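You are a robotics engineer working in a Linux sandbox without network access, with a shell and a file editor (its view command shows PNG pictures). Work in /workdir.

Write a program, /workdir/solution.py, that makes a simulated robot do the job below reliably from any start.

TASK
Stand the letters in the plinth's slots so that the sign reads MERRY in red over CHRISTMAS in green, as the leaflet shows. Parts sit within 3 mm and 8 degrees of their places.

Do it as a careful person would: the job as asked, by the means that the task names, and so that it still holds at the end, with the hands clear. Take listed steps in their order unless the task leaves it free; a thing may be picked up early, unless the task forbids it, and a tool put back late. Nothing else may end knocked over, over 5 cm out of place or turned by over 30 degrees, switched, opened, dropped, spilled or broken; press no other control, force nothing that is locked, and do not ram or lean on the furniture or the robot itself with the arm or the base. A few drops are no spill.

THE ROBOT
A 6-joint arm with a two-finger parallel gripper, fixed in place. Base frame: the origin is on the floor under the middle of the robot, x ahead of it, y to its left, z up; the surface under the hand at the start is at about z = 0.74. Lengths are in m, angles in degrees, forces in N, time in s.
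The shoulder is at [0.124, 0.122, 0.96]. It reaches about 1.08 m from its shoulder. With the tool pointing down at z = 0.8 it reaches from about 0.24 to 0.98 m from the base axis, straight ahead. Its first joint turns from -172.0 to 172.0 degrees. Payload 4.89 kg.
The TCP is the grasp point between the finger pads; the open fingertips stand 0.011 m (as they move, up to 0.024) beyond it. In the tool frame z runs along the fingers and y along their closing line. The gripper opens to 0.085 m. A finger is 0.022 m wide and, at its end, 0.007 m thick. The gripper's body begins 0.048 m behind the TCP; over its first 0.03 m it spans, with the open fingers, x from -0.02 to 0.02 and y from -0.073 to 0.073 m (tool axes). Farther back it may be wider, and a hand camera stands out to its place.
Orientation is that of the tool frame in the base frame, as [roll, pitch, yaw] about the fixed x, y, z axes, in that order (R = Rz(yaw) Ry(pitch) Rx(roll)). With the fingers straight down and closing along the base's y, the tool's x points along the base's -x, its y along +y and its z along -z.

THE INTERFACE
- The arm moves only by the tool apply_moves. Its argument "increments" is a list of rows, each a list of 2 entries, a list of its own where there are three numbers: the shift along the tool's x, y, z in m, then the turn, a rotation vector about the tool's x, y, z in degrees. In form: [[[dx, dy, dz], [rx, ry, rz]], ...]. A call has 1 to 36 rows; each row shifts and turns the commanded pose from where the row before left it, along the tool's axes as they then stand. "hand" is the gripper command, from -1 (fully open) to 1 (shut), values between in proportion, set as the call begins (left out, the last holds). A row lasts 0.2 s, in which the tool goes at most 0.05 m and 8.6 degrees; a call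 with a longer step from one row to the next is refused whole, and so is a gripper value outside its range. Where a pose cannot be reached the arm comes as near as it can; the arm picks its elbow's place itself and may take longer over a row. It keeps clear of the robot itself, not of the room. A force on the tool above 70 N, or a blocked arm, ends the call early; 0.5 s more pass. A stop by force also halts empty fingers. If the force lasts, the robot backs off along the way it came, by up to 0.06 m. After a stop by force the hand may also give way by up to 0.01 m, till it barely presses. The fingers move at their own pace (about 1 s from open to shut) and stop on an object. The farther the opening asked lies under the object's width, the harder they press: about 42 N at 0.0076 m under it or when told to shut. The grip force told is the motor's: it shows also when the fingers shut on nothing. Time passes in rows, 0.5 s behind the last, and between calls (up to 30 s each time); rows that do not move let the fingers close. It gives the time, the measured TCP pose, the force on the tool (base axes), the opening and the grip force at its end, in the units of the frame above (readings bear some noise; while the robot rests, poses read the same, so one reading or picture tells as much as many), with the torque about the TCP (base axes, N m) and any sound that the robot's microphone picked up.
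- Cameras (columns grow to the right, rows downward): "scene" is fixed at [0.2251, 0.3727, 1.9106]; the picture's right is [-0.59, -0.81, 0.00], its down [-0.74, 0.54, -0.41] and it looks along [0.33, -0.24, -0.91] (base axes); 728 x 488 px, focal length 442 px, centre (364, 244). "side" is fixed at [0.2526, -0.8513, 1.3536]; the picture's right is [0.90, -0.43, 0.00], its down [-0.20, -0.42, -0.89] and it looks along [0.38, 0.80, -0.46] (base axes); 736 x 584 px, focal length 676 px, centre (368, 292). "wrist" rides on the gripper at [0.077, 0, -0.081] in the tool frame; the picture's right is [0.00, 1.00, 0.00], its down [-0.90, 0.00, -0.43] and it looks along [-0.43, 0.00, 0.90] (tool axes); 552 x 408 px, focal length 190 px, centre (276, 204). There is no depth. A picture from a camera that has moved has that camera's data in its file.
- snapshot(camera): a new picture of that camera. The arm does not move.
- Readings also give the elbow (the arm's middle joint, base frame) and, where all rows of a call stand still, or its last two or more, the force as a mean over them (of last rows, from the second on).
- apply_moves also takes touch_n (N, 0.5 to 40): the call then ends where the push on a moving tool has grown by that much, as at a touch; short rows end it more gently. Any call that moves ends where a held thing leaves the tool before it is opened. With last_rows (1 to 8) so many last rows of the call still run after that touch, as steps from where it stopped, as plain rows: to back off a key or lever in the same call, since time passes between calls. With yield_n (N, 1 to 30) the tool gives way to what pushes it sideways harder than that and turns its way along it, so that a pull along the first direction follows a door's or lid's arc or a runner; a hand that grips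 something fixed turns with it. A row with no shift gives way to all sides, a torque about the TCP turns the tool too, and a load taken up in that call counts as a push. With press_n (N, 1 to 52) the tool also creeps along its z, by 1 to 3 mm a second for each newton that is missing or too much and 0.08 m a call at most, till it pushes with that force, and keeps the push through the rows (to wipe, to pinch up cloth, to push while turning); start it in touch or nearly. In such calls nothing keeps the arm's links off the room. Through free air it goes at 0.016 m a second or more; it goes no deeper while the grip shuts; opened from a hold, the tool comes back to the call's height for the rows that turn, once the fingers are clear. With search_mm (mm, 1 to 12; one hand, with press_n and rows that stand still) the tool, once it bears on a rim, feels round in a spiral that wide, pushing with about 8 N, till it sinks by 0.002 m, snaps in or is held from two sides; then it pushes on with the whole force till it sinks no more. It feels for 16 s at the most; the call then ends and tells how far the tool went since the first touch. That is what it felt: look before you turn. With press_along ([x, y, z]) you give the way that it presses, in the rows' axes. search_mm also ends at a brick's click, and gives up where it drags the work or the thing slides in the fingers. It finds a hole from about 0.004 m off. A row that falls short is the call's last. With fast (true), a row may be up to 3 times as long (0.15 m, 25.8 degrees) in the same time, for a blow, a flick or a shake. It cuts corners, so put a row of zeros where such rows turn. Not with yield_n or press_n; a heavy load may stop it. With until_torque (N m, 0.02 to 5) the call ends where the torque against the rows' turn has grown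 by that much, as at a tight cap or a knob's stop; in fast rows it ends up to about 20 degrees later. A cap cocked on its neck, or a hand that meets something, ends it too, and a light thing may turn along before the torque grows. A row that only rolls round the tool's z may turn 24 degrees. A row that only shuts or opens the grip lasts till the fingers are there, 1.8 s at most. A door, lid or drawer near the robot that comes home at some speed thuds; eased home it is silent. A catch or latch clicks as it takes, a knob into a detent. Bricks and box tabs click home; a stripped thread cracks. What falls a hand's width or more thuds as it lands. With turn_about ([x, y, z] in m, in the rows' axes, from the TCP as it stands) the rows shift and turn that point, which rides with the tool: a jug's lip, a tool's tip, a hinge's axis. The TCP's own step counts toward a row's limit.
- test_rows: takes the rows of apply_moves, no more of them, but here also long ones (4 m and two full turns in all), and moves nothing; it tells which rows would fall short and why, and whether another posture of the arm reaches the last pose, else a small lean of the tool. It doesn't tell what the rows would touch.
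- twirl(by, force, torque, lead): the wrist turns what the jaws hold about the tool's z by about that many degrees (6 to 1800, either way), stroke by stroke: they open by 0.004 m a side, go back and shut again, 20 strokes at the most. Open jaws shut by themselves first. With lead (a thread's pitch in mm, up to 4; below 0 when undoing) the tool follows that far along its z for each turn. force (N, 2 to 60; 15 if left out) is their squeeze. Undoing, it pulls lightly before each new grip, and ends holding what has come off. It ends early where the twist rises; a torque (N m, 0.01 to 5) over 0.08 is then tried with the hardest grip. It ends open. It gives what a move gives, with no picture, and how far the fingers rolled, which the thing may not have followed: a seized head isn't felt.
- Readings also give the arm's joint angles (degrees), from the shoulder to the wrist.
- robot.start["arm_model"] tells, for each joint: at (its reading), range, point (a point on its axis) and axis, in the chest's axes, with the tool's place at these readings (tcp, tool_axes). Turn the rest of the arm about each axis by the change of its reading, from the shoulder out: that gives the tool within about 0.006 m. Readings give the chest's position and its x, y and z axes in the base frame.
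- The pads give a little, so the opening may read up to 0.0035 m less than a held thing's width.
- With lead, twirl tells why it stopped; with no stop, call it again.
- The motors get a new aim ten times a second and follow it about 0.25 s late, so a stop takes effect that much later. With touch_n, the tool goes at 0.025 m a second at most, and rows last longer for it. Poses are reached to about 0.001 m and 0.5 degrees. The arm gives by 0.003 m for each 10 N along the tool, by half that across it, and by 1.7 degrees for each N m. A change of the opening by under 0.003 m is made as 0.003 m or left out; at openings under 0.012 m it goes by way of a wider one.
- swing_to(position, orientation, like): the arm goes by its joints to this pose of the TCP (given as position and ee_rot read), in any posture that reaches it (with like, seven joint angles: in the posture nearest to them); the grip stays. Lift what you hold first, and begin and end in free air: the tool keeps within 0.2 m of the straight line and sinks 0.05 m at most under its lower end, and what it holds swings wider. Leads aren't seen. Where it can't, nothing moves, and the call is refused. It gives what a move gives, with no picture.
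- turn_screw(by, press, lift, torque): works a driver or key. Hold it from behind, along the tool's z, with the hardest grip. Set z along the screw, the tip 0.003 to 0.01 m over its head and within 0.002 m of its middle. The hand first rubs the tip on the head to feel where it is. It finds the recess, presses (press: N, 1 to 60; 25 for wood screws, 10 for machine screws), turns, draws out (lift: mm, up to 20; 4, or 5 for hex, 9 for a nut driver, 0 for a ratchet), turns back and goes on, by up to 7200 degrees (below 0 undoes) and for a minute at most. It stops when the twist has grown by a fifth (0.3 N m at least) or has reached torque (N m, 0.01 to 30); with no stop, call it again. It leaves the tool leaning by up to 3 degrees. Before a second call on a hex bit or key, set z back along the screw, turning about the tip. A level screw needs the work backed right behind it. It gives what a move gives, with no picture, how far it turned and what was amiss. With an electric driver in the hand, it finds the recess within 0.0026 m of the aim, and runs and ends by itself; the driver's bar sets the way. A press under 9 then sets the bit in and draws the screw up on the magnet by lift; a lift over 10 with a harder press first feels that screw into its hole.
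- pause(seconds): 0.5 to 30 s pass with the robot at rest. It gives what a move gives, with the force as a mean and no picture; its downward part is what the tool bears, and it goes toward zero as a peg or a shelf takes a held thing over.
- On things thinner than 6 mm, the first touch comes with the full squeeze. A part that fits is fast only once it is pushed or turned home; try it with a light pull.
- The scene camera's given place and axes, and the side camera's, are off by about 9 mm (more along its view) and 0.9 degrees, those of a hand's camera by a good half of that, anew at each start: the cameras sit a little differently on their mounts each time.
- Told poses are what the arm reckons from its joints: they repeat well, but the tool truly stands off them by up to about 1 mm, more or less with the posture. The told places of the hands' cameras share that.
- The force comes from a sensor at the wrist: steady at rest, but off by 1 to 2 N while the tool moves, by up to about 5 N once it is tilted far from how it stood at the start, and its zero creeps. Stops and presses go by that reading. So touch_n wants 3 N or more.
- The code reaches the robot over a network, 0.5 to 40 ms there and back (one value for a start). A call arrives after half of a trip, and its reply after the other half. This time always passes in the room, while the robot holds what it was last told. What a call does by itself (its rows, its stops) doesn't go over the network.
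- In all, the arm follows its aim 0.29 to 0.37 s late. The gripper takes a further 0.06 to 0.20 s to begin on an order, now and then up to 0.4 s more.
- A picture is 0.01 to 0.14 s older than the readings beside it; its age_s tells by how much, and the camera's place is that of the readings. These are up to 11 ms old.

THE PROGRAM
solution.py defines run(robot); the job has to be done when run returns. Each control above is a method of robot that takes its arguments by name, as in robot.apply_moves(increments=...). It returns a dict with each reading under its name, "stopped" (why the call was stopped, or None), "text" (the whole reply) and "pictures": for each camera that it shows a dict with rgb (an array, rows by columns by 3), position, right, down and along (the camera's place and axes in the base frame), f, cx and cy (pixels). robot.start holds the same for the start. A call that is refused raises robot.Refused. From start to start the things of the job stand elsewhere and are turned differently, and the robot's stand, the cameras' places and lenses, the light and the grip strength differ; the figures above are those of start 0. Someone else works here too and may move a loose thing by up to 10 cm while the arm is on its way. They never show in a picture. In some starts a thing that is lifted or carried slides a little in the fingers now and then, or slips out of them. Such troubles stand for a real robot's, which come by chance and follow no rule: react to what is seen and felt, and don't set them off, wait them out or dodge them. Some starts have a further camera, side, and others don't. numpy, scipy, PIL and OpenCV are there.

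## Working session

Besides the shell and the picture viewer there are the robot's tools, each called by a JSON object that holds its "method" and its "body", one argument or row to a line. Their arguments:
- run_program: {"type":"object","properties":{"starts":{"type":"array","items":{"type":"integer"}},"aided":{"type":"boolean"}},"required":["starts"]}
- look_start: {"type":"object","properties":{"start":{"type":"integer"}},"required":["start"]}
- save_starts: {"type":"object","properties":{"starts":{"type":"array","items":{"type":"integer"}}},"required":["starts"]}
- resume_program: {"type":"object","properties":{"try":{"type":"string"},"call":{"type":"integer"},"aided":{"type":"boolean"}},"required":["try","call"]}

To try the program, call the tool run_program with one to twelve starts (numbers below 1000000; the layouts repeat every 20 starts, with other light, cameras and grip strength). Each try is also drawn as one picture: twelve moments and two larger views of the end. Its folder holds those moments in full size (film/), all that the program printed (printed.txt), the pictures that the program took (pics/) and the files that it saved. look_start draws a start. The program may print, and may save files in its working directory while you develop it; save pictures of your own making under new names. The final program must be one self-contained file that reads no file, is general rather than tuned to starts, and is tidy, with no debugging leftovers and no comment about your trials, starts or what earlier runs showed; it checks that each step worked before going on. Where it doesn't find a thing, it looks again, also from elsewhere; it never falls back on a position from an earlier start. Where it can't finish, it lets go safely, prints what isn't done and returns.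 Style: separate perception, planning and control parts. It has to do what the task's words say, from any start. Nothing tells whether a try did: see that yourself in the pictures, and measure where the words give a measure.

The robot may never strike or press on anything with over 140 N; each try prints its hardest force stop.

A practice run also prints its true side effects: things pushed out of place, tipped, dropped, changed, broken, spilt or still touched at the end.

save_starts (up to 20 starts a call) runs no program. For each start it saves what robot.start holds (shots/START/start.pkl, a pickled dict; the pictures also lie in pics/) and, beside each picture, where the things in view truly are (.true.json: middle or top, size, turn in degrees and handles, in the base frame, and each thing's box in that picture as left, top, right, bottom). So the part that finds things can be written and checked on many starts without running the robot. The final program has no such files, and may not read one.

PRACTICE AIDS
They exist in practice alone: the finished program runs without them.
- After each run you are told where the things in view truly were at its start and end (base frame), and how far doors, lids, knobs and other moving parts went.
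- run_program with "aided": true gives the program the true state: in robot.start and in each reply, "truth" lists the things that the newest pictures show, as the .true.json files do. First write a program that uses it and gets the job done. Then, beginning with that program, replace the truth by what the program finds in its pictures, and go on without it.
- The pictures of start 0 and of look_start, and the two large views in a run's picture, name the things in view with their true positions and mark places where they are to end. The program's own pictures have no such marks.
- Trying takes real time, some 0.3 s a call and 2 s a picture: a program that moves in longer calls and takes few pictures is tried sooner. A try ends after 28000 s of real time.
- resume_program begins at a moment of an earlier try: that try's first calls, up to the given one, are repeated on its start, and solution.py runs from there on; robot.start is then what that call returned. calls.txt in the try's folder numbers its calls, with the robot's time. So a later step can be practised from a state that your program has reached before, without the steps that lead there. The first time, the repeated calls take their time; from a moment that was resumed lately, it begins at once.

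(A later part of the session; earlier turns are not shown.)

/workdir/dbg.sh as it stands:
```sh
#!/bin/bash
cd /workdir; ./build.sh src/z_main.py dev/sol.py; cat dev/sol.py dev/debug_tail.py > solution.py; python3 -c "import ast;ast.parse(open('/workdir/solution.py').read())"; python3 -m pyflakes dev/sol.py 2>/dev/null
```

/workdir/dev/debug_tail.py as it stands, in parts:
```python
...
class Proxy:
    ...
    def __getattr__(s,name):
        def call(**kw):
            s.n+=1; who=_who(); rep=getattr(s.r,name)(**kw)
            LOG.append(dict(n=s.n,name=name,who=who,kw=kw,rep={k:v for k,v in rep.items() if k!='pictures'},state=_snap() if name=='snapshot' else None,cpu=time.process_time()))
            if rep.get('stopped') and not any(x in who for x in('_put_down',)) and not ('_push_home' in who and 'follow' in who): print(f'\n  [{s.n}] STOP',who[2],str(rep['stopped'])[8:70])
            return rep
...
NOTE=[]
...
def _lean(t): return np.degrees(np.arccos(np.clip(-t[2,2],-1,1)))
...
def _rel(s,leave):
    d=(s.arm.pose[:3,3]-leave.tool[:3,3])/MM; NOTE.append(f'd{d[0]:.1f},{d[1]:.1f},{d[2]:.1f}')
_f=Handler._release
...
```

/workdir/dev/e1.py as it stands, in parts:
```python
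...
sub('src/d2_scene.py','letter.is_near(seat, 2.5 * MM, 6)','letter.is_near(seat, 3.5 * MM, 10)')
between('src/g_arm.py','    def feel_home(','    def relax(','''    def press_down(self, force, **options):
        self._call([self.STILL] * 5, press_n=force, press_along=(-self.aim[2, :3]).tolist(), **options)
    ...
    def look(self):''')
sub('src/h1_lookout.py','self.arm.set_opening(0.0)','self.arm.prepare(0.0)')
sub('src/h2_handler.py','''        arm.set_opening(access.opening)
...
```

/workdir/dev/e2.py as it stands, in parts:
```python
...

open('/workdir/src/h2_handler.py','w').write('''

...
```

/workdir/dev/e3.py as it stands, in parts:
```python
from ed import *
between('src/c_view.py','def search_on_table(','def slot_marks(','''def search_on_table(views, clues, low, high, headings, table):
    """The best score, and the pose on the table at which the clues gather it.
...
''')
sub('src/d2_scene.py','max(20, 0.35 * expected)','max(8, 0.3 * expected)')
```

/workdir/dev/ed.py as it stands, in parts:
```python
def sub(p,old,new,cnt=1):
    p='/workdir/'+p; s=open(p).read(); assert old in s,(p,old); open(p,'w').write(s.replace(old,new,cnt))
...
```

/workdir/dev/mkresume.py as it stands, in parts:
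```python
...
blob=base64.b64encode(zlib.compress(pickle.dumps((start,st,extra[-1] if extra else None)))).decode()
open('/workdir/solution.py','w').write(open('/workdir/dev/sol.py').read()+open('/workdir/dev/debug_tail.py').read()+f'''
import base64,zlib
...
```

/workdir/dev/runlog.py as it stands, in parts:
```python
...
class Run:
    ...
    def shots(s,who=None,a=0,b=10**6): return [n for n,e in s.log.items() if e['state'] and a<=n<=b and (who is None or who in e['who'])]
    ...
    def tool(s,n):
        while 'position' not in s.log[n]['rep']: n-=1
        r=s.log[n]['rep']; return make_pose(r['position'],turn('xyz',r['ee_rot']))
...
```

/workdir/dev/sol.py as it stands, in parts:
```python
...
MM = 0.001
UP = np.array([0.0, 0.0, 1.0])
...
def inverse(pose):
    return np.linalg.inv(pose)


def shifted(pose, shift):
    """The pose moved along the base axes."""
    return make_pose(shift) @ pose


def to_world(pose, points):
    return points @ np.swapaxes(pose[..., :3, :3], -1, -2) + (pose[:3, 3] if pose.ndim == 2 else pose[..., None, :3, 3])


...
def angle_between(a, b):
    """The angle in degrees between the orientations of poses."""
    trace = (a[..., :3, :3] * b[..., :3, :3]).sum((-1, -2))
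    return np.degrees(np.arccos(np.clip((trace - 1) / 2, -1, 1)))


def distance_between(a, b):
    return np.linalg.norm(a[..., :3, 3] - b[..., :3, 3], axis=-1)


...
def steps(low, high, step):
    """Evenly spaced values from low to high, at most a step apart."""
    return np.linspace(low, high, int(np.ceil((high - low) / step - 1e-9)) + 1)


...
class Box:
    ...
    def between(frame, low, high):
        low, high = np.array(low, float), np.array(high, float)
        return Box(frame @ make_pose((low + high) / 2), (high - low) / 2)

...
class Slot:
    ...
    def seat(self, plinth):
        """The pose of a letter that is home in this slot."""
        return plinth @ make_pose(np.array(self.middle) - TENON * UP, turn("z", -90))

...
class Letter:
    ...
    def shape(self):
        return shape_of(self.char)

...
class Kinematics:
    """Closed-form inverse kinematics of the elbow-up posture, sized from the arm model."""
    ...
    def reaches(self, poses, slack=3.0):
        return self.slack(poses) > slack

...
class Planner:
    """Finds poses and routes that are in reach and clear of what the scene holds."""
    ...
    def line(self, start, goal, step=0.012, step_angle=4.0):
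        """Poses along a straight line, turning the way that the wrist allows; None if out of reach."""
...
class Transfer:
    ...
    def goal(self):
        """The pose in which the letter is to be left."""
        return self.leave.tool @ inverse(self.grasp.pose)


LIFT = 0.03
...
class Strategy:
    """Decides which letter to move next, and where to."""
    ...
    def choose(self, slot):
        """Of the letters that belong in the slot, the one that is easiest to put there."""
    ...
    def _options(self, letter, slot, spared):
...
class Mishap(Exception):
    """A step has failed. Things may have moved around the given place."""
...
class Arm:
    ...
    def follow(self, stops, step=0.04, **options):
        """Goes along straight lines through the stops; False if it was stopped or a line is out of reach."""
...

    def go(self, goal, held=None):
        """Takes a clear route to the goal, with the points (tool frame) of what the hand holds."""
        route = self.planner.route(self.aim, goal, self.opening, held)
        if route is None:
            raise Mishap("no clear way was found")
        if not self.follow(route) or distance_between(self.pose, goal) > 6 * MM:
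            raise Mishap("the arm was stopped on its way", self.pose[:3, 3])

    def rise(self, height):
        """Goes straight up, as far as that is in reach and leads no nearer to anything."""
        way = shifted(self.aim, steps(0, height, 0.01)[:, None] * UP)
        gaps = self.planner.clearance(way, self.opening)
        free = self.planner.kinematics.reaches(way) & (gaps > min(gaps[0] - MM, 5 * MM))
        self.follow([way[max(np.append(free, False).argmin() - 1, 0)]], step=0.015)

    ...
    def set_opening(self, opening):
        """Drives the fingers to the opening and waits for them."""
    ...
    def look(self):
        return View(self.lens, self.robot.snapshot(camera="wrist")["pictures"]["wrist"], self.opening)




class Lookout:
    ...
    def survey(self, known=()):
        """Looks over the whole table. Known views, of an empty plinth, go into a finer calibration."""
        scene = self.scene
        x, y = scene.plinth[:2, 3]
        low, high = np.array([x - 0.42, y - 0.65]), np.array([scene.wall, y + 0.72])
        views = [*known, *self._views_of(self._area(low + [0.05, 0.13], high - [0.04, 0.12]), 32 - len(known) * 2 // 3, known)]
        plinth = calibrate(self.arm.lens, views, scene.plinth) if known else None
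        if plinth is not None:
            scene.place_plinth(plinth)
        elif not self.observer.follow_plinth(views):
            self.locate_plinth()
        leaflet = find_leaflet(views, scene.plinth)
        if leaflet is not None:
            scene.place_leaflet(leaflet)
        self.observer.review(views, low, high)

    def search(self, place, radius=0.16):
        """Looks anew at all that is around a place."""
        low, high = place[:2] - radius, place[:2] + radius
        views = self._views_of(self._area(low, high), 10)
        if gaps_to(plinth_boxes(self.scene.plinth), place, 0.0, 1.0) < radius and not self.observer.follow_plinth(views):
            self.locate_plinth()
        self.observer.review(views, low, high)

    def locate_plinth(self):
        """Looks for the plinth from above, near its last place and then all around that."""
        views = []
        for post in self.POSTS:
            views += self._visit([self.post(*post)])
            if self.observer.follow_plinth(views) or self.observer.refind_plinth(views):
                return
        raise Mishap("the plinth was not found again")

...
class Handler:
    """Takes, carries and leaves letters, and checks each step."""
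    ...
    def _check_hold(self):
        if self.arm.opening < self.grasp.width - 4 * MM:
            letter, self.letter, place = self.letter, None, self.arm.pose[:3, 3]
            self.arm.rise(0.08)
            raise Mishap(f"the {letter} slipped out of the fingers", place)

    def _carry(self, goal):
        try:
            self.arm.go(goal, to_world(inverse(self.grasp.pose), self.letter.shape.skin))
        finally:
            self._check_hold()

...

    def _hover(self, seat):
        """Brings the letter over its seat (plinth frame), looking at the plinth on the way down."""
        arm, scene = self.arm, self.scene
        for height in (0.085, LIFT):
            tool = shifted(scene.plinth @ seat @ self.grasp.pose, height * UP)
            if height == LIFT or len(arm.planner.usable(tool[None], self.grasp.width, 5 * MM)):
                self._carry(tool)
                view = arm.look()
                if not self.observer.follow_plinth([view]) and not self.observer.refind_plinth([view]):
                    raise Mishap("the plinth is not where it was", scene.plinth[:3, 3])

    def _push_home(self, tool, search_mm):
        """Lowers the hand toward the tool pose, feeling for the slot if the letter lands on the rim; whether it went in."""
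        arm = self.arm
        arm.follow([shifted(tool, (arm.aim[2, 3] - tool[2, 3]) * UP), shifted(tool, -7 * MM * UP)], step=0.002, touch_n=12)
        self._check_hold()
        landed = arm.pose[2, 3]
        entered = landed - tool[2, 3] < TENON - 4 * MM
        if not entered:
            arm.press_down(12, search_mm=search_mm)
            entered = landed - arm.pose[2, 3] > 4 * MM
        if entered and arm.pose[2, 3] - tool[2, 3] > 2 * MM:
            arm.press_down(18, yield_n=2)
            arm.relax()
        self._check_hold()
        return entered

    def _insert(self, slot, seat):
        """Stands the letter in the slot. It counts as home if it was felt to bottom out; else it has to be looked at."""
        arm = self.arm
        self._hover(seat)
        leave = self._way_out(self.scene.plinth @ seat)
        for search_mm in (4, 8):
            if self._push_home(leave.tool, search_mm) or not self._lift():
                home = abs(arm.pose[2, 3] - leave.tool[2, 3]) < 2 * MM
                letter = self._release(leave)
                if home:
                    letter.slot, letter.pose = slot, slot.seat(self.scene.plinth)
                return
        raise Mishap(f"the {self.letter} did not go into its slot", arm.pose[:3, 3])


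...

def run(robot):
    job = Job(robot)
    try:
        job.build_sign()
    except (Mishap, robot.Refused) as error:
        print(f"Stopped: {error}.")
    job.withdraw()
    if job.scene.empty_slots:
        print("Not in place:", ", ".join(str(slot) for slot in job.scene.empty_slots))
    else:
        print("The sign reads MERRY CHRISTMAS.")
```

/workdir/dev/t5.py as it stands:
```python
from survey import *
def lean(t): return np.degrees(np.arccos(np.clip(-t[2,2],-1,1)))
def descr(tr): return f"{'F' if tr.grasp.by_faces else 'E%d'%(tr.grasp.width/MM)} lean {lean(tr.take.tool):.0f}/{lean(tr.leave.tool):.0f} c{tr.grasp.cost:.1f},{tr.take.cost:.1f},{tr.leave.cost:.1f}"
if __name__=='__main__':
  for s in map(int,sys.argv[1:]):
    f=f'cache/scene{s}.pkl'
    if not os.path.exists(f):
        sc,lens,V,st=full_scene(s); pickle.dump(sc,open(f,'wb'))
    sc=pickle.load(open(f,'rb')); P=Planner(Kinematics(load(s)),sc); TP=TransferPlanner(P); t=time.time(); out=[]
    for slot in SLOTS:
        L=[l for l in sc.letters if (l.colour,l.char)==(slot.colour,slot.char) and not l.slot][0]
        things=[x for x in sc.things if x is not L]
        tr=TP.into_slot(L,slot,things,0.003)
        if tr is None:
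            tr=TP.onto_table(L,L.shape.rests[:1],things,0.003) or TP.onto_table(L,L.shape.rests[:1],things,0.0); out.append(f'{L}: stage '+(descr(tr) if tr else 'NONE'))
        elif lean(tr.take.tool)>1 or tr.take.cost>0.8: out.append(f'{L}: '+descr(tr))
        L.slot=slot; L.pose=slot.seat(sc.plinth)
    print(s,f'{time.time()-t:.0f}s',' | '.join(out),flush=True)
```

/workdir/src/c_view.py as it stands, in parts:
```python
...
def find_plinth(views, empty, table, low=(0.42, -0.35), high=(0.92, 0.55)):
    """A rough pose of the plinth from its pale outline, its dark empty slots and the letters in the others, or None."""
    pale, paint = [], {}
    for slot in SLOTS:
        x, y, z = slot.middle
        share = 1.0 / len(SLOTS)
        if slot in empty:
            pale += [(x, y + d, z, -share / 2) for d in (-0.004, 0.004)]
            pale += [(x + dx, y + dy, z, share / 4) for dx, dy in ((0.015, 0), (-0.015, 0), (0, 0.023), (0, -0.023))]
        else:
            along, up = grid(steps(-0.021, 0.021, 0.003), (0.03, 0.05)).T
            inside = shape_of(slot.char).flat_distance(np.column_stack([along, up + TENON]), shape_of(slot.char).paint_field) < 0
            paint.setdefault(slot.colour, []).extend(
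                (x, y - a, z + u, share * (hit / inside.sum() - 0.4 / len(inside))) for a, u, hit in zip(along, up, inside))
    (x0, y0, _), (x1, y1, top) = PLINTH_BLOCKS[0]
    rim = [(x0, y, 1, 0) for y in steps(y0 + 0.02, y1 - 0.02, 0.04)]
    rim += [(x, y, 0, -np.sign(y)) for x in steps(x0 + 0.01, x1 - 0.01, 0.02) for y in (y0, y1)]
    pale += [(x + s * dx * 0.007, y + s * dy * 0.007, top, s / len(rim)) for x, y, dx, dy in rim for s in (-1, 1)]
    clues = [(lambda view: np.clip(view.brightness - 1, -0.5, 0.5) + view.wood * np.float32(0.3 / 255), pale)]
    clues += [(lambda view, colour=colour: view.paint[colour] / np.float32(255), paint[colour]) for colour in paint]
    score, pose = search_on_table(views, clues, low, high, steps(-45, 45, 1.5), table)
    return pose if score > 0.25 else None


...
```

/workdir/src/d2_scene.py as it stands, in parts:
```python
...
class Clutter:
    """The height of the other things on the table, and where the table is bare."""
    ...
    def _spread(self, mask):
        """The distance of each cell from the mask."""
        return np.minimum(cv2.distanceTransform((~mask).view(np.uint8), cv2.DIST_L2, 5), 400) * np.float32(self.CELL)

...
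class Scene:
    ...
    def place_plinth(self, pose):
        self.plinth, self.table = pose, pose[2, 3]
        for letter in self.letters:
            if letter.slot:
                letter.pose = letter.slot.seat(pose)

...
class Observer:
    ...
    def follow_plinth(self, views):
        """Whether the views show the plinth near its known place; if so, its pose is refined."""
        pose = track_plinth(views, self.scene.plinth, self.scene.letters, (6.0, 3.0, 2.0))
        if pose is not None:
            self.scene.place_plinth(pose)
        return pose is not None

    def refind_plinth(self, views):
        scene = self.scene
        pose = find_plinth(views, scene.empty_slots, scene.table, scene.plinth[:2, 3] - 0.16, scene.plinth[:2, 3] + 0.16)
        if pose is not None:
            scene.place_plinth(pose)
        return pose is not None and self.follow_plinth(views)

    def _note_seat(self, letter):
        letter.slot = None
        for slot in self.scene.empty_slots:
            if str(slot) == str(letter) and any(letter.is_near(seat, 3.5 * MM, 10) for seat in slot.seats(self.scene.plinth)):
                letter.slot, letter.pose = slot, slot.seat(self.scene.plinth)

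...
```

```bash
cd /workdir; export OMP_NUM_THREADS=1 OPENBLAS_NUM_THREADS=1; cat > dev/e4.py <<'EOF'
from ed import *
sub('src/c_view.py','return pose if score > 0.25 else None','return pose if score > 0.45 else None')
between('src/d2_scene.py','    def refind_plinth(','    def _note_seat(','''    def refind_plinth(self, views):
        """Whether the views show the plinth, wherever it has been moved to; if so, its pose is noted."""
        scene = self.scene
        rough = find_plinth(views, scene.empty_slots, scene.table, scene.plinth[:2, 3] - 0.16, scene.plinth[:2, 3] + 0.16)
        if rough is None:
            return False
        if distance_between(rough, scene.plinth) > 7 * MM or angle_between(rough, scene.plinth) > 2:
            scene.place_plinth(rough)
        return self.follow_plinth(views)

''')
sub('src/h1_lookout.py','elif not self.observer.follow_plinth(views):','elif not self.observer.refind_plinth(views):')
sub('src/h1_lookout.py','< radius and not self.observer.follow_plinth(views):','< radius and not self.observer.refind_plinth(views):')
sub('src/h1_lookout.py','if self.observer.follow_plinth(views) or self.observer.refind_plinth(views):','if self.observer.refind_plinth(views):')
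sub('src/h1_lookout.py','Looks for the plinth from above, near its last place and then all around that.','Looks for the plinth from above, from one post after another.')
sub('src/g_arm.py','def go(self, goal, held=None):','def go(self, goal, held=None, **options):')
sub('src/g_arm.py','if not self.follow(route) or','if not self.follow(route, **options) or')
sub('src/h2_handler.py','''    def _carry(self, goal):
        try:
            self.arm.go(goal, to_world(inverse(self.grasp.pose), self.letter.shape.skin))''','''    def _carry(self, goal, **options):
        try:
            self.arm.go(goal, to_world(inverse(self.grasp.pose), self.letter.shape.skin), **options)''')
between('src/h2_handler.py','    def _hover(','    def _push_home(','''    def _hover(self, seat, height, **options):
        """Brings the letter over its seat (plinth frame) and checks from there that the plinth has stayed in place."""
        plinth = self.scene.plinth
        self._carry(shifted(plinth @ seat @ self.grasp.pose, height * UP), **options)
        if not self.observer.follow_plinth([self.arm.look()]) or distance_between(plinth, self.scene.plinth) > 5 * MM:
            raise Mishap("the plinth is not where it was", plinth[:3, 3])

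''')
sub('src/h2_handler.py','''        self._hover(seat)
''','''        heights = steps(LIFT, 0.085, 0.011)
        column = shifted(self.scene.plinth @ seat @ self.grasp.pose, heights[:, None] * UP)
        self._hover(seat, max(heights[arm.planner.kinematics.reaches(column, 5.0)], default=LIFT))
        self._hover(seat, LIFT, step=0.01, touch_n=10)
''')
s=open('/workdir/dev/debug_tail.py').read()
s=s.replace("def run(robot):",'''RNG=np.random.default_rng(1)
_hv=Handler._hover
def _hv2(s,seat,height,**o):
    global DROPS
    if not o and RNG.random()<STRESS and DROPS<MAXDROPS:
        DROPS+=1; arm=s.arm; goal=shifted(s.scene.plinth@seat@s.grasp.pose,height*UP); held=to_world(inverse(s.grasp.pose),s.letter.shape.skin)
        route=arm.planner.route(arm.aim,goal,arm.opening,held) or []; stops=[arm.aim,*route]
        way=np.concatenate([arm.planner.line(a,b) for a,b in zip(stops,stops[1:])]+[shifted(goal,-steps(0,height-LIFT,0.012)[:,None]*UP)])
        k=int((len(way)-1)*(1-RNG.random()**1.6)); arm.go(way[k],held)
        nxt=way[min(k+5,len(way)-1)]; arm.command=None
        arm.follow([nxt],step=0.03,hand=float(1-2*(s.grasp.width+0.008)/0.085)); arm.rise(0.03); arm.set_opening(0.0); NOTE.append(f'DROP{k}/{len(way)}'); s._check_hold()
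    return _hv(s,seat,height,**o)
Handler._hover=_hv2; DROPS=0
def run(robot):
    global RNG; RNG=np.random.default_rng(int(robot.start['pictures']['wrist']['rgb'].sum()))''')
s=s.replace("and not ('_push_home' in who and 'follow' in who):","and '_push_home' not in who and '_hv2' not in who:")
s=s.replace("NOTE.append(f'd{d[0]:.1f},{d[1]:.1f},{d[2]:.1f}')","np.abs(d).max()>1.9 and NOTE.append(f'd{d[0]:.1f},{d[1]:.1f},{d[2]:.1f}')")
s=s.replace("""[{STATE['r'].n}] {t.letter}>{'slot' if t.slot else 'table'} {'F' if t.grasp.by_faces else 'E%d'%(t.grasp.width/MM)}{_lean(t.take.tool):.0f}\"""","""{STATE['r'].n} {t.letter.colour[0]}{t.letter.char}{'' if t.slot else '>t'} {'F' if t.grasp.by_faces else 'E%d/'%(t.grasp.width/MM)}{_lean(t.take.tool):.0f}{' pull' if t.pull.any() else ''}\"""")
open('/workdir/dev/debug_tail.py','w').write(s)
open('/workdir/dbg.sh','w').write('''#!/bin/bash
# dbg.sh [drop probability] [most drops]
cd /workdir; ./build.sh src/z_main.py dev/sol.py; (cat dev/sol.py; echo "STRESS=${1:-0}; MAXDROPS=${2:-8}"; cat dev/debug_tail.py) > solution.py; python3 -c "import ast;ast.parse(open('/workdir/solution.py').read())"; python3 -m pyflakes dev/sol.py 2>/dev/null
''')
EOF
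cd dev; python e4.py; cd ..; ./dbg.sh; cd dev; cat > t21.py <<'EOF'
# plan for a stuck state of a run: t21.py RUN PIC_CALL letter
from runlog import *
def rebuild(R,n):
    sc=R.scene(n); cl=[e['clutter'] for m,e in R.log.items() if m<=n and 'clutter' in e][-1]
    c=Clutter(cl[0][0],cl[0][1],sc.table); c.height,c.bare=cl[1],cl[2]; c._fields=[c._spread(c.height>b+1e-4) for b in np.r_[0,c.LEVELS[:-1]]]; sc.clutter=c; sc.heaps=cl[3]
    return sc
def descr(t):
    if t is None: return None
    return f"{t.letter}>{'slot' if t.slot else 'table'} {'F' if t.grasp.by_faces else 'E'}{t.grasp.width/MM:.0f} lean {np.degrees(np.arccos(-t.take.tool[2,2])):.0f} pull {(t.pull/MM).round()} cost {t.take.cost:.1f} tilt {np.degrees(np.arccos(min(t.goal[2,2],1))):.0f}"
if __name__=='__main__':
    R=Run(sys.argv[1]); n=[m for m in R.shots() if m>=int(sys.argv[2])][0]; sc=rebuild(R,n); St=Strategy(Planner(Kinematics(R.start),sc))
    slot=[s for s in sc.empty_slots if s.colour[0]+s.char==sys.argv[3]][0]; L=St.choose(slot); print(L.middle,L.tilt); t=time.time()
    for o in St._options(L,slot,()): print(descr(o),round(time.time()-t))
EOF
python t21.py 011_start10 400 gM; (python t8.py 0 1 2 3 4 5 6 7 8 9 > /tmp/a.txt & python t8.py 10 11 12 13 14 15 16 17 18 19 > /tmp/b.txt; wait; cat /tmp/a.txt /tmp/b.txt | cut -c1-30)
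```

```text
[0.593  0.0723 0.7934] 63.34779322291562
green M>slot F12 lean 29 pull [ -0. -19.  23.] cost 0.1 tilt 0 1
None 1
None 1
green M>slot F12 lean 29 pull [ -0. -19.  23.] cost 0.1 tilt 0 2
None 2
None 2
green T>table F12 lean 0 pull [0. 0. 0.] cost 0.0 tilt 0 8
green M>slot F12 lean 29 pull [ -0. -19.  23.] cost 0.1 tilt 0 10
None 10
green M>slot F12 lean 29 pull [ -0. -19.  23.] cost 0.1 tilt 0 11Traceback (most recent call last):
  File "/workdir/dev/t8.py", line 28, in <module>
    ok,out=dry(sc,Kinematics(load(s))); print(s,ok,f'{time.time()-t:.0f}s',' | '.join(out),flush=True)
           ~~~^^^^^^^^^^^^^^^^^^^^^^^^
  File "/workdir/dev/t8.py", line 13, in dry
    for L in St.would_be_shut_in():
             ~~~~~~~~~~~~~~~~~~~^^
  File "/workdir/dev/sol.py", line 1907, in would_be_shut_in
    now, later = (planner.stand_up(letter) or planner.lay_down(letter) for planner in (free, crowded))
    ^^^^^^^^^^
  File "/workdir/dev/sol.py", line 1907, in <genexpr>
    now, later = (planner.stand_up(letter) or planner.lay_down(letter) for planner in (free, crowded))
                  ~~~~~~~~~~~~~~~~^^^^^^^^
  File "/workdir/dev/sol.py", line 1806, in stand_up
    return self._best(letter, letter.pose, self.table_goals(letter, letter.shape.rests[:1]), grasps_of(letter.char))
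           ~~~~~~~~~~^^^^^^^^^^^^^^^^^^^^^^^^^^^^^^^^^^^^^^^^^^^^^^^^^^^^^^^^^^^^^^^^^^^^^^^^^^^^^^^^^^^^^^^^^^^^^^^
  File "/workdir/dev/sol.py", line 1742, in _best
    for failed in self.scene.failed_grasps:
                  ^^^^^^^^^^^^^^^^^^^^^^^^
AttributeError: 'Scene' object has no attribute 'failed_grasps'
Traceback (most recent call last):
  File "/workdir/dev/t8.py", line 28, in <module>
    ok,out=dry(sc,Kinematics(load(s))); print(s,ok,f'{time.time()-t:.0f}s',' | '.join(out),flush=True)
           ~~~^^^^^^^^^^^^^^^^^^^^^^^^
  File "/workdir/dev/t8.py", line 13, in dry
    for L in St.would_be_shut_in():
             ~~~~~~~~~~~~~~~~~~~^^
  File "/workdir/dev/sol.py", line 1907, in would_be_shut_in
    now, later = (planner.stand_up(letter) or planner.lay_down(letter) for planner in (free, crowded))
    ^^^^^^^^^^
  File "/workdir/dev/sol.py", line 1907, in <genexpr>
    now, later = (planner.stand_up(letter) or planner.lay_down(letter) for planner in (free, crowded))
                  ~~~~~~~~~~~~~~~~^^^^^^^^
  File "/workdir/dev/sol.py", line 1806, in stand_up
    return self._best(letter, letter.pose, self.table_goals(letter, letter.shape.rests[:1]), grasps_of(letter.char))
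           ~~~~~~~~~~^^^^^^^^^^^^^^^^^^^^^^^^^^^^^^^^^^^^^^^^^^^^^^^^^^^^^^^^^^^^^^^^^^^^^^^^^^^^^^^^^^^^^^^^^^^^^^^
  File "/workdir/dev/sol.py", line 1742, in _best
    for failed in self.scene.failed_grasps:
                  ^^^^^^^^^^^^^^^^^^^^^^^^
AttributeError: 'Scene' object has no attribute 'failed_grasps'
```

```bash
cd /workdir/dev; export OMP_NUM_THREADS=1 OPENBLAS_NUM_THREADS=1; sed -i 's/; t=time.time()$/; t=time.time(); sc.failed_grasps=[]/' t8.py; (python t8.py 0 1 2 3 4 5 6 7 8 9 > /tmp/a.txt & python t8.py 10 11 12 13 14 15 16 17 18 19 > /tmp/b.txt; wait; cat /tmp/a.txt /tmp/b.txt | cut -c1-12 | tr '\n' ' ')
```

```text
0 True 14s g 1 True 11s g 2 True 10s  3 True 18s g 4 True 11s r 5 True 11s g 6 True 14s g 7 True 18s g 8 True 12s g 9 True 14s g 10 True 16s  11 True 9s g 12 True 12s  13 True 13s  14 True 15s  15 True 12s  16 True 11s  17 True 15s  18 True 12s  19 True 12s  
```

{"method": "run_program", "body": {
  "starts": [10,15,16,17,18,19,20,34],
  "aided": true
}}

```text
start 10: the program ran to its end; ended at 851 s after 389 calls; force stops 0; side effects: none; picture: runs/012_start10/film.png
truly, at the start (base frame, m): red letter m middle [0.438, 0.474, 0.776], turned 140.0 degrees; red letter e middle [0.808, -0.253, 0.776], turned -70.0 degrees; red letter r middle [0.429, -0.024, 0.776], turned -39.0 degrees; red letter r middle [0.584, -0.206, 0.782], turned -90.0 degrees; red letter y middle [0.852, -0.181, 0.776], turned 110.0 degrees; green letter c middle [0.456, 0.266, 0.776], turned -165.0 degrees; green letter h middle [0.447, 0.61, 0.776], turned -29.0 degrees; green letter r middle [0.704, -0.206, 0.782], turned -90.0 degrees; green letter i middle [0.449, -0.192, 0.776], turned -168.0 degrees; green letter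 s middle [0.725, 0.263, 0.776], turned -98.0 degrees; green letter t middle [0.55, 0.632, 0.776], turned 163.0 degrees; green letter m middle [0.52, 0.202, 0.776], turned -140.0 degrees; green letter a middle [0.644, -0.134, 0.782], turned -90.0 degrees; green letter s middle [0.767, 0.507, 0.776], turned 53.0 degrees; red letter o middle [0.704, -0.134, 0.782], turned -90.0 degrees; dark letter holder middle [0.614, -0.17, 0.75], turned -90.0 degrees
truly, at the end (base frame, m): red letter m middle [0.674, 0.252, 0.844], turned 90.0 degrees; red letter e middle [0.674, 0.206, 0.844], turned -90.0 degrees; red letter r middle [0.674, 0.114, 0.844], turned -90.0 degrees; red letter r middle [0.674, 0.16, 0.844], turned -90.0 degrees; red letter y middle [0.674, 0.068, 0.844], turned 90.0 degrees; green letter c middle [0.598, 0.344, 0.788], turned -90.0 degrees; green letter h middle [0.598, 0.298, 0.788], turned -89.0 degrees; green letter r middle [0.598, 0.252, 0.788], turned -90.0 degrees; green letter i middle [0.598, 0.206, 0.788], turned 90.0 degrees; green letter s middle [0.598, -0.024, 0.788], turned -90.0 degrees; green letter t middle [0.598, 0.114, 0.788], turned -90.0 degrees; green letter m middle [0.598, 0.068, 0.788], turned -90.0 degrees; green letter a middle [0.598, 0.022, 0.788], turned 90.0 degrees; green letter s middle [0.598, 0.16, 0.788], turned -90.0 degrees; stepped sign plinth middle [0.634, 0.16, 0.781], turned -90.0 degrees; red letter o middle [0.704, -0.134, 0.782], turned -90.0 degrees
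77 rM F0; 97 rE F0; 116 rR F0; 136 rR F0; 155 rY F0; 174 gC F0; 193 gH F0; 213 gR F0; 232 gI F0 d-0.5,-2.8,0.8; 252 gS F0 d0.2,-2.1,7.7; 279 gT F0 d0.1,-0.3,3.9; 305 gM F0; 324 gA F0; 343 gS F15 d-0.2,0.7,2.3; The sign reads MERRY CHRISTMAS.
calls 389 cpu 54 t 851.2

start 15: the program ran to its end; ended at 1090 s after 492 calls; force stops 0; side effects: none; picture: runs/012_start15/film.png
truly, at the start (base frame, m): red letter m middle [0.525, 0.183, 0.776], turned 5.0 degrees; red letter e middle [0.874, -0.203, 0.776], turned 83.0 degrees; red letter r middle [0.514, -0.054, 0.776], turned -64.0 degrees; red letter r middle [0.829, -0.278, 0.776], turned -133.0 degrees; red letter y middle [0.561, -0.132, 0.776], turned 162.0 degrees; green letter c middle [0.683, 0.53, 0.776], turned 31.0 degrees; green letter h middle [0.464, 0.213, 0.776], turned 27.0 degrees; green letter r middle [0.842, -0.144, 0.776], turned 112.0 degrees; green letter i middle [0.431, -0.361, 0.776], turned -98.0 degrees; green letter s middle [0.446, 0.268, 0.776], turned -99.0 degrees; green letter t middle [0.831, 0.491, 0.776], turned -35.0 degrees; green letter m middle [0.515, 0.122, 0.776], turned -66.0 degrees; green letter a middle [0.644, -0.184, 0.782], turned -90.0 degrees; green letter s middle [0.457, 0.322, 0.776], turned 17.0 degrees; dark letter holder middle [0.614, -0.22, 0.75], turned -90.0 degrees; red christmas t-shirt middle [0.625, -0.406, 0.782], its own corners (two of the hem, then the upper outer ends) [[0.618, -0.334, 0.746], [0.636, -0.404, 0.745], [0.524, -0.449, 0.745], [0.705, -0.354, 0.745]], the middle of its top edge [0.61, -0.465, 0.751], 18% lying open
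truly, at the end (base frame, m): red letter m middle [0.674, 0.202, 0.844], turned 90.0 degrees; red letter e middle [0.674, 0.156, 0.844], turned -90.0 degrees; red letter r middle [0.674, 0.064, 0.844], turned -90.0 degrees; red letter r middle [0.674, 0.11, 0.844], turned -90.0 degrees; red letter y middle [0.674, 0.018, 0.844], turned -90.0 degrees; green letter c middle [0.598, 0.294, 0.788], turned -90.0 degrees; green letter h middle [0.598, 0.248, 0.788], turned 90.0 degrees; green letter r middle [0.598, 0.202, 0.788], turned -90.0 degrees; green letter i middle [0.598, 0.156, 0.788], turned -90.0 degrees; green letter s middle [0.598, 0.11, 0.788], turned -90.0 degrees; green letter t middle [0.598, 0.064, 0.788], turned -90.0 degrees; green letter m middle [0.598, 0.018, 0.788], turned 90.0 degrees; green letter a middle [0.598, -0.028, 0.788], turned 90.0 degrees; green letter s middle [0.598, -0.074, 0.788], turned -90.0 degrees; stepped sign plinth middle [0.634, 0.11, 0.781], turned -90.0 degrees; green letter n middle [0.524, 0.404, 0.782], turned -90.0 degrees
77 rM F0; 96 rE F0; 116 rR F0; 136 rR F0; 156 rY F0; 175 gC F0; 194 gH F0; 214 gR F0; 233 gI F0; 252 gS F0 d0.1,-0.1,3.6; 277 gT F15; 296 gM F0; 315 gA F0; 334 gS F0; Trying again: the green S slipped out of the fingers.
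368 gS>t E40/0; 384 gS>t E40/45; 400 gS F0; The sign reads MERRY CHRISTMAS.
calls 492 cpu 61 t 1090.2

start 16: the program ran to its end; ended at 821 s after 381 calls; force stops 0; side effects: none; picture: runs/012_start16/film.png
truly, at the start (base frame, m): red letter m middle [0.557, 0.358, 0.776], turned 67.0 degrees; red letter e middle [0.883, -0.208, 0.776], turned 117.0 degrees; red letter r middle [0.534, -0.122, 0.746], turned -111.0 degrees; red letter r middle [0.684, -0.246, 0.782], turned -90.0 degrees; red letter y middle [1.005, -0.274, 0.776], turned 29.0 degrees; green letter c middle [0.615, 0.264, 0.776], turned -89.0 degrees; green letter h middle [0.565, 0.556, 0.776], turned 151.0 degrees; green letter r middle [0.549, -0.241, 0.776], turned 90.0 degrees; green letter i middle [0.978, -0.174, 0.776], turned -65.0 degrees; green letter s middle [0.904, 0.414, 0.776], turned -165.0 degrees; green letter t middle [0.651, 0.577, 0.776], turned 71.0 degrees; green letter m middle [0.582, 0.191, 0.776], turned -121.0 degrees; green letter a middle [0.658, -0.127, 0.776], turned 5.0 degrees; green letter s middle [0.574, 0.3, 0.776], turned -89.0 degrees; green letter n middle [0.624, 0.404, 0.782], turned -90.0 degrees
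truly, at the end (base frame, m): red letter m middle [0.774, 0.202, 0.844], turned -90.0 degrees; red letter e middle [0.774, 0.156, 0.844], turned -90.0 degrees; red letter r middle [0.774, 0.064, 0.844], turned -90.0 degrees; red letter r middle [0.774, 0.11, 0.844], turned -90.0 degrees; red letter y middle [0.774, 0.019, 0.844], turned 90.0 degrees; green letter c middle [0.698, 0.294, 0.788], turned -90.0 degrees; green letter h middle [0.698, 0.248, 0.788], turned 90.0 degrees; green letter r middle [0.698, 0.202, 0.788], turned -90.0 degrees; green letter i middle [0.698, 0.157, 0.788], turned -90.0 degrees; green letter s middle [0.698, 0.111, 0.788], turned -90.0 degrees; green letter t middle [0.698, 0.064, 0.788], turned 90.0 degrees; green letter m middle [0.698, 0.018, 0.788], turned -90.0 degrees; green letter a middle [0.698, -0.028, 0.788], turned 90.0 degrees; green letter s middle [0.698, -0.074, 0.788], turned -90.0 degrees; stepped sign plinth middle [0.734, 0.11, 0.781], turned -90.0 degrees; green letter n middle [0.624, 0.404, 0.782], turned -90.0 degrees
77 rM F0; 97 rE F0; 116 rR F0; 136 rR>t E40/45; 152 rR F0; 171 rY F30; 190 gC F0; 209 gH F0; 228 gR F0; 247 gI F15; 266 gS F15; 285 gT F0; 304 gM F0; 323 gA F0; 342 gS F0; The sign reads MERRY CHRISTMAS.
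calls 381 cpu 47 t 821.1

start 17: the program ran to its end; ended at 803 s after 381 calls; force stops 0; side effects: none; picture: runs/012_start17/film.png
truly, at the start (base frame, m): red letter m middle [0.582, 0.282, 0.776], turned -74.0 degrees; red letter e middle [0.634, -0.184, 0.782], turned -90.0 degrees; red letter r middle [0.484, -0.058, 0.776], turned 150.0 degrees; red letter r middle [0.911, -0.254, 0.776], turned 88.0 degrees; red letter y middle [0.784, -0.02, 0.776], turned 13.0 degrees; green letter c middle [0.471, 0.287, 0.776], turned -62.0 degrees; green letter h middle [0.583, 0.554, 0.776], turned 70.0 degrees; green letter r middle [0.977, -0.268, 0.776], turned 88.0 degrees; green letter i middle [0.512, -0.268, 0.776], turned -144.0 degrees; green letter s middle [0.834, 0.551, 0.776], turned 106.0 degrees; green letter t middle [0.573, 0.147, 0.776], turned 20.0 degrees; green letter m middle [0.535, 0.353, 0.776], turned 81.0 degrees; green letter a middle [0.867, -0.229, 0.776], turned -157.0 degrees; green letter s middle [0.787, 0.16, 0.776], turned -116.0 degrees; stepped sign plinth middle [0.684, 0.11, 0.781], turned -90.0 degrees; red letter o middle [0.754, -0.184, 0.782], turned -90.0 degrees
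truly, at the end (base frame, m): red letter m middle [0.724, 0.203, 0.844], turned -90.0 degrees; red letter e middle [0.724, 0.156, 0.844], turned -90.0 degrees; red letter r middle [0.724, 0.11, 0.844], turned -91.0 degrees; red letter r middle [0.724, 0.064, 0.844], turned -90.0 degrees; red letter y middle [0.724, 0.018, 0.844], turned -90.0 degrees; green letter c middle [0.648, 0.294, 0.788], turned -90.0 degrees; green letter h middle [0.648, 0.248, 0.788], turned -90.0 degrees; green letter r middle [0.648, 0.202, 0.788], turned -90.0 degrees; green letter i middle [0.648, 0.156, 0.788], turned -90.0 degrees; green letter s middle [0.648, 0.11, 0.788], turned -90.0 degrees; green letter t middle [0.648, 0.064, 0.788], turned 90.0 degrees; green letter m middle [0.648, 0.018, 0.788], turned 90.0 degrees; green letter a middle [0.648, -0.028, 0.788], turned -90.0 degrees; green letter s middle [0.648, -0.074, 0.788], turned -90.0 degrees; stepped sign plinth middle [0.684, 0.11, 0.781], turned -90.0 degrees; green letter n middle [0.6, 0.395, 0.782], turned -89.0 degrees
77 rM F0; 96 rE F0; 115 rR F0; 135 rR F0; 154 rY F0; 173 gC F0; 192 gH F0; 211 gR>t E31/15; 227 gR F0; 246 gI F0; 265 gS F30; 285 gT F0; 304 gM F0; 323 gA F0; 342 gS F15; The sign reads MERRY CHRISTMAS.
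calls 381 cpu 53 t 802.9

start 18: the program ran to its end; ended at 951 s after 430 calls; force stops 0; side effects: none; picture: runs/012_start18/film.png
truly, at the start (base frame, m): red letter m middle [0.536, 0.312, 0.776], turned -154.0 degrees; red letter e middle [0.619, 0.265, 0.776], turned -90.0 degrees; red letter r middle [0.596, 0.067, 0.776], turned -59.0 degrees; red letter r middle [0.511, -0.205, 0.776], turned -164.0 degrees; red letter y middle [0.744, -0.156, 0.782], turned -90.0 degrees; green letter c middle [0.423, 0.505, 0.776], turned -33.0 degrees; green letter h middle [0.949, 0.517, 0.776], turned 137.0 degrees; green letter r middle [0.92, -0.182, 0.776], turned 87.0 degrees; green letter i middle [0.897, -0.1, 0.776], turned 79.0 degrees; green letter s middle [0.591, 0.325, 0.776], turned 97.0 degrees; green letter t middle [0.556, 0.652, 0.776], turned -73.0 degrees; green letter m middle [0.638, 0.635, 0.776], turned 150.0 degrees; green letter a middle [0.881, -0.182, 0.746], turned 29.0 degrees; green letter s middle [0.502, 0.379, 0.776], turned -168.0 degrees; green letter n middle [0.624, 0.504, 0.782], turned -90.0 degrees
truly, at the end (base frame, m): red letter m middle [0.774, 0.302, 0.844], turned -90.0 degrees; red letter e middle [0.774, 0.256, 0.844], turned -90.0 degrees; red letter r middle [0.774, 0.21, 0.844], turned -90.0 degrees; red letter r middle [0.774, 0.164, 0.844], turned -90.0 degrees; red letter y middle [0.774, 0.118, 0.844], turned 90.0 degrees; green letter c middle [0.698, 0.394, 0.788], turned -90.0 degrees; green letter h middle [0.698, 0.348, 0.788], turned -90.0 degrees; green letter r middle [0.698, 0.302, 0.788], turned -90.0 degrees; green letter i middle [0.698, 0.256, 0.788],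 turned -90.0 degrees; green letter s middle [0.698, 0.21, 0.788], turned -90.0 degrees; green letter t middle [0.698, 0.164, 0.788], turned 90.0 degrees; green letter m middle [0.698, 0.118, 0.788], turned -90.0 degrees; green letter a middle [0.698, 0.072, 0.788], turned 90.0 degrees; green letter s middle [0.698, 0.026, 0.788], turned -90.0 degrees; stepped sign plinth middle [0.734, 0.21, 0.781], turned -90.0 degrees; red letter o middle [0.804, -0.084, 0.782], turned -90.0 degrees
78 rM F0; 97 rE F0; 116 rR F0; 137 rR F0; 156 rY F0; 175 gC F0; 194 gH>t E32/30; 210 gH F0; 229 gR F0; 248 gI F0; 267 gS F0; 286 gT F0; 305 gM F0; 324 gA>t E73/0; 340 gA>t E40/45; Trying again: there is no room to leave the green A.
356 gA>t E40/45; 372 gA F0; 391 gS F0; The sign reads MERRY CHRISTMAS.
calls 430 cpu 51 t 951.5

start 19: the program ran to its end; ended at 1132 s after 532 calls; force stops 0; side effects: none; picture: runs/012_start19/film.png
truly, at the start (base frame, m): red letter m middle [0.776, 0.585, 0.776], turned 56.0 degrees; red letter e middle [0.563, -0.089, 0.758], turned -169.0 degrees; red letter r middle [0.483, -0.06, 0.776], turned 39.0 degrees; red letter r middle [0.51, -0.169, 0.776], turned 94.0 degrees; red letter y middle [0.92, -0.198, 0.776], turned -53.0 degrees; green letter c middle [0.498, 0.502, 0.776], turned 153.0 degrees; green letter h middle [0.465, 0.327, 0.776], turned 157.0 degrees; green letter r middle [0.469, -0.243, 0.776], turned -153.0 degrees; green letter i middle [0.575, -0.208, 0.782], turned -91.0 degrees; green letter s middle [0.512, 0.179, 0.776], turned 176.0 degrees; green letter t middle [0.902, 0.499, 0.776], turned 145.0 degrees; green letter m middle [0.785, 0.281, 0.776], turned 47.0 degrees; green letter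 a middle [0.859, -0.167, 0.755], turned -28.0 degrees; green letter s middle [0.563, 0.228, 0.776], turned 91.0 degrees; green letter n middle [0.574, 0.454, 0.782], turned -90.0 degrees; stepped sign plinth middle [0.684, 0.16, 0.781], turned -90.0 degrees
truly, at the end (base frame, m): red letter m middle [0.722, 0.252, 0.844], turned -90.0 degrees; red letter e middle [0.723, 0.206, 0.844], turned -90.0 degrees; red letter r middle [0.723, 0.114, 0.844], turned -90.0 degrees; red letter r middle [0.723, 0.16, 0.844], turned -90.0 degrees; red letter y middle [0.723, 0.068, 0.844], turned 90.0 degrees; green letter c middle [0.645, 0.344, 0.788], turned -89.0 degrees; green letter h middle [0.646, 0.298, 0.788], turned 90.0 degrees; green letter r middle [0.647, 0.252, 0.788], turned -90.0 degrees; green letter i middle [0.647, 0.206, 0.788], turned -89.0 degrees; green letter s middle [0.648, -0.024, 0.788], turned -90.0 degrees; green letter t middle [0.647, 0.114, 0.788], turned -90.0 degrees; green letter m middle [0.648, 0.068, 0.788], turned -89.0 degrees; green letter a middle [0.648, 0.022, 0.788], turned -90.0 degrees; green letter s middle [0.647, 0.16, 0.788], turned -90.0 degrees; stepped sign plinth middle [0.683, 0.16, 0.781], turned -90.0 degrees; red letter o middle [0.756, -0.138, 0.782], turned -91.0 degrees
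77 rM F0 d0.1,0.4,2.0; 96 rE>t F35; 112 rE F0; Trying again: the red E slipped out of the fingers.
145 rE>t E40/45; Trying again: there is no room to leave the red E.
161 rE>t E40/45; Trying again: the red E slipped out of the fingers.
195 rE>t E40/45; Trying again: there is no room to leave the red E.
211 rE>t E40/45; 227 rE F0; 246 rR F0; 266 rR F0; 285 rY F0; 304 gC F0 d-3.7,1.9,0.3; 324 gH F0; 344 gR F0; 363 gI F0; 383 gS F0; 403 gT>t E40/15; 419 gT F0; 438 gM F0; 458 gA>t F1 d0.2,0.4,29.9; 474 gA F61; 493 gS F0; The sign reads MERRY CHRISTMAS.
calls 532 cpu 56 t 1131.6

start 20: the program ran to its end; ended at 1036 s after 485 calls; force stops 0; side effects: none; picture: runs/012_start20/film.png
truly, at the start (base frame, m): red letter m middle [0.812, 0.367, 0.776], turned 91.0 degrees; red letter e middle [0.584, -0.234, 0.782], turned -90.0 degrees; red letter r middle [0.457, -0.261, 0.776], turned 95.0 degrees; red letter r middle [0.838, -0.375, 0.776], turned -144.0 degrees; red letter y middle [0.644, -0.306, 0.782], turned -90.0 degrees; green letter c middle [0.495, 0.193, 0.776], turned -157.0 degrees; green letter h middle [0.361, 0.217, 0.776], turned -91.0 degrees; green letter r middle [0.845, -0.215, 0.776], turned 132.0 degrees; green letter i middle [0.527, -0.136, 0.746], turned 53.0 degrees; green letter s middle [0.506, 0.097, 0.776], turned -20.0 degrees; green letter t middle [0.403, 0.377, 0.776], turned 62.0 degrees; green letter m middle [0.676, 0.524, 0.75], turned 176.0 degrees; green letter a middle [0.79, -0.251, 0.776], turned -31.0 degrees; green letter s middle [0.809, 0.44, 0.776], turned -18.0 degrees; stepped sign plinth middle [0.634, 0.06, 0.781], turned -90.0 degrees; leaflet middle [0.881, 0.047, 0.873], turned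 -88.0 degrees
truly, at the end (base frame, m): red letter m middle [0.674, 0.152, 0.844], turned -90.0 degrees; red letter e middle [0.674, 0.106, 0.844], turned -90.0 degrees; red letter r middle [0.674, 0.014, 0.844], turned -90.0 degrees; red letter r middle [0.674, 0.06, 0.844], turned -90.0 degrees; red letter y middle [0.674, -0.032, 0.844], turned -90.0 degrees; green letter c middle [0.598, 0.244, 0.788], turned -90.0 degrees; green letter h middle [0.598, 0.198, 0.788], turned 90.0 degrees; green letter r middle [0.598, 0.152, 0.788], turned -90.0 degrees; green letter i middle [0.598, 0.106, 0.788], turned -90.0 degrees; green letter s middle [0.598, -0.124, 0.788], turned -90.0 degrees; green letter t middle [0.598, 0.014, 0.788], turned 90.0 degrees; green letter m middle [0.598, -0.032, 0.788], turned -90.0 degrees; green letter a middle [0.598, -0.078, 0.788], turned 90.0 degrees; green letter s middle [0.598, 0.06, 0.788], turned -90.0 degrees; stepped sign plinth middle [0.634, 0.06, 0.781], turned -90.0 degrees; green letter n middle [0.524, 0.354, 0.782], turned -90.0 degrees
78 rM F0; 97 rE F0; 116 rR F0; 136 rR F0 d-0.9,0.1,10.3; 162 rY F0; 181 gC F0; Trying again: the arm was stopped on its way.
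Trying again: the green C is not where it was.
d0.6,-0.9,34.2 244 gC>t E40/45; 260 gC F0; 279 gH F0; 298 gR F15; 317 gI>t E8/45; 333 gI F0; 352 gS F0; 371 gT F0; 390 gM>t E38/21 d0.2,-0.5,4.9; 406 gM F0; 426 gA F0; 445 gS F0; The sign reads MERRY CHRISTMAS.
calls 485 cpu 56 t 1036.2

start 34: the program ran to its end; ended at 816 s after 384 calls; force stops 0; side effects: none; picture: runs/012_start34/film.png
truly, at the start (base frame, m): red letter m middle [0.734, 0.271, 0.776], turned 171.0 degrees; red letter e middle [0.846, -0.266, 0.776], turned -159.0 degrees; red letter r middle [0.467, -0.165, 0.776], turned 107.0 degrees; red letter r middle [0.584, -0.256, 0.782], turned -90.0 degrees; red letter y middle [0.644, -0.256, 0.782], turned -90.0 degrees; green letter c middle [0.441, 0.217, 0.776], turned -105.0 degrees; green letter h middle [0.504, 0.291, 0.776], turned -40.0 degrees; green letter r middle [0.745, 0.002, 0.776], turned -98.0 degrees; green letter i middle [0.46, -0.261, 0.776], turned 108.0 degrees; green letter s middle [0.41, 0.446, 0.776], turned 78.0 degrees; green letter t middle [0.462, 0.55, 0.776], turned -180.0 degrees; green letter m middle [0.454, 0.364, 0.776], turned -105.0 degrees; green letter a middle [0.785, -0.141, 0.776], turned -97.0 degrees; green letter s middle [0.796, 0.438, 0.776], turned -123.0 degrees; red christmas t-shirt middle [0.625, -0.406, 0.782], its own corners (two of the hem, then the upper outer ends) [[0.618, -0.334, 0.746], [0.636, -0.404, 0.745], [0.524, -0.449, 0.745], [0.705, -0.354, 0.745]], the middle of its top edge [0.61, -0.465, 0.751], 18% lying open; dark letter holder middle [0.614, -0.22, 0.75], turned -90.0 degrees
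truly, at the end (base frame, m): red letter m middle [0.674, 0.202, 0.844], turned -90.0 degrees; red letter e middle [0.674, 0.156, 0.844], turned -90.0 degrees; red letter r middle [0.674, 0.064, 0.844], turned -90.0 degrees; red letter r middle [0.674, 0.11, 0.844], turned -90.0 degrees; red letter y middle [0.674, 0.018, 0.844], turned 90.0 degrees; green letter c middle [0.598, 0.294, 0.788], turned -90.0 degrees; green letter h middle [0.598, 0.248, 0.788], turned 90.0 degrees; green letter r middle [0.598, 0.202, 0.788], turned -90.0 degrees; green letter i middle [0.598, 0.156, 0.788], turned -90.0 degrees; green letter s middle [0.598, -0.074, 0.788], turned -90.0 degrees; green letter t middle [0.598, 0.064, 0.788], turned -90.0 degrees; green letter m middle [0.598, 0.018, 0.788], turned -90.0 degrees; green letter a middle [0.598, -0.028, 0.788], turned -90.0 degrees; green letter s middle [0.598, 0.11, 0.788], turned -90.0 degrees; stepped sign plinth middle [0.634, 0.11, 0.781], turned -90.0 degrees; green letter n middle [0.542, 0.423, 0.782], turned -90.0 degrees
77 rM F0; 96 rE F0; 115 rR F0; 135 rR F0; 154 rY F0; 173 gC F0; 192 gH F0; 212 gR F0; 231 gI F0 d0.8,-0.2,4.4; 256 gS F0; 275 gT F0 d0.6,-1.0,6.8; 300 gM F0 d0.5,0.0,5.5; 325 gA F0; 344 gS F0; The sign reads MERRY CHRISTMAS.
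calls 384 cpu 54 t 816.2
```

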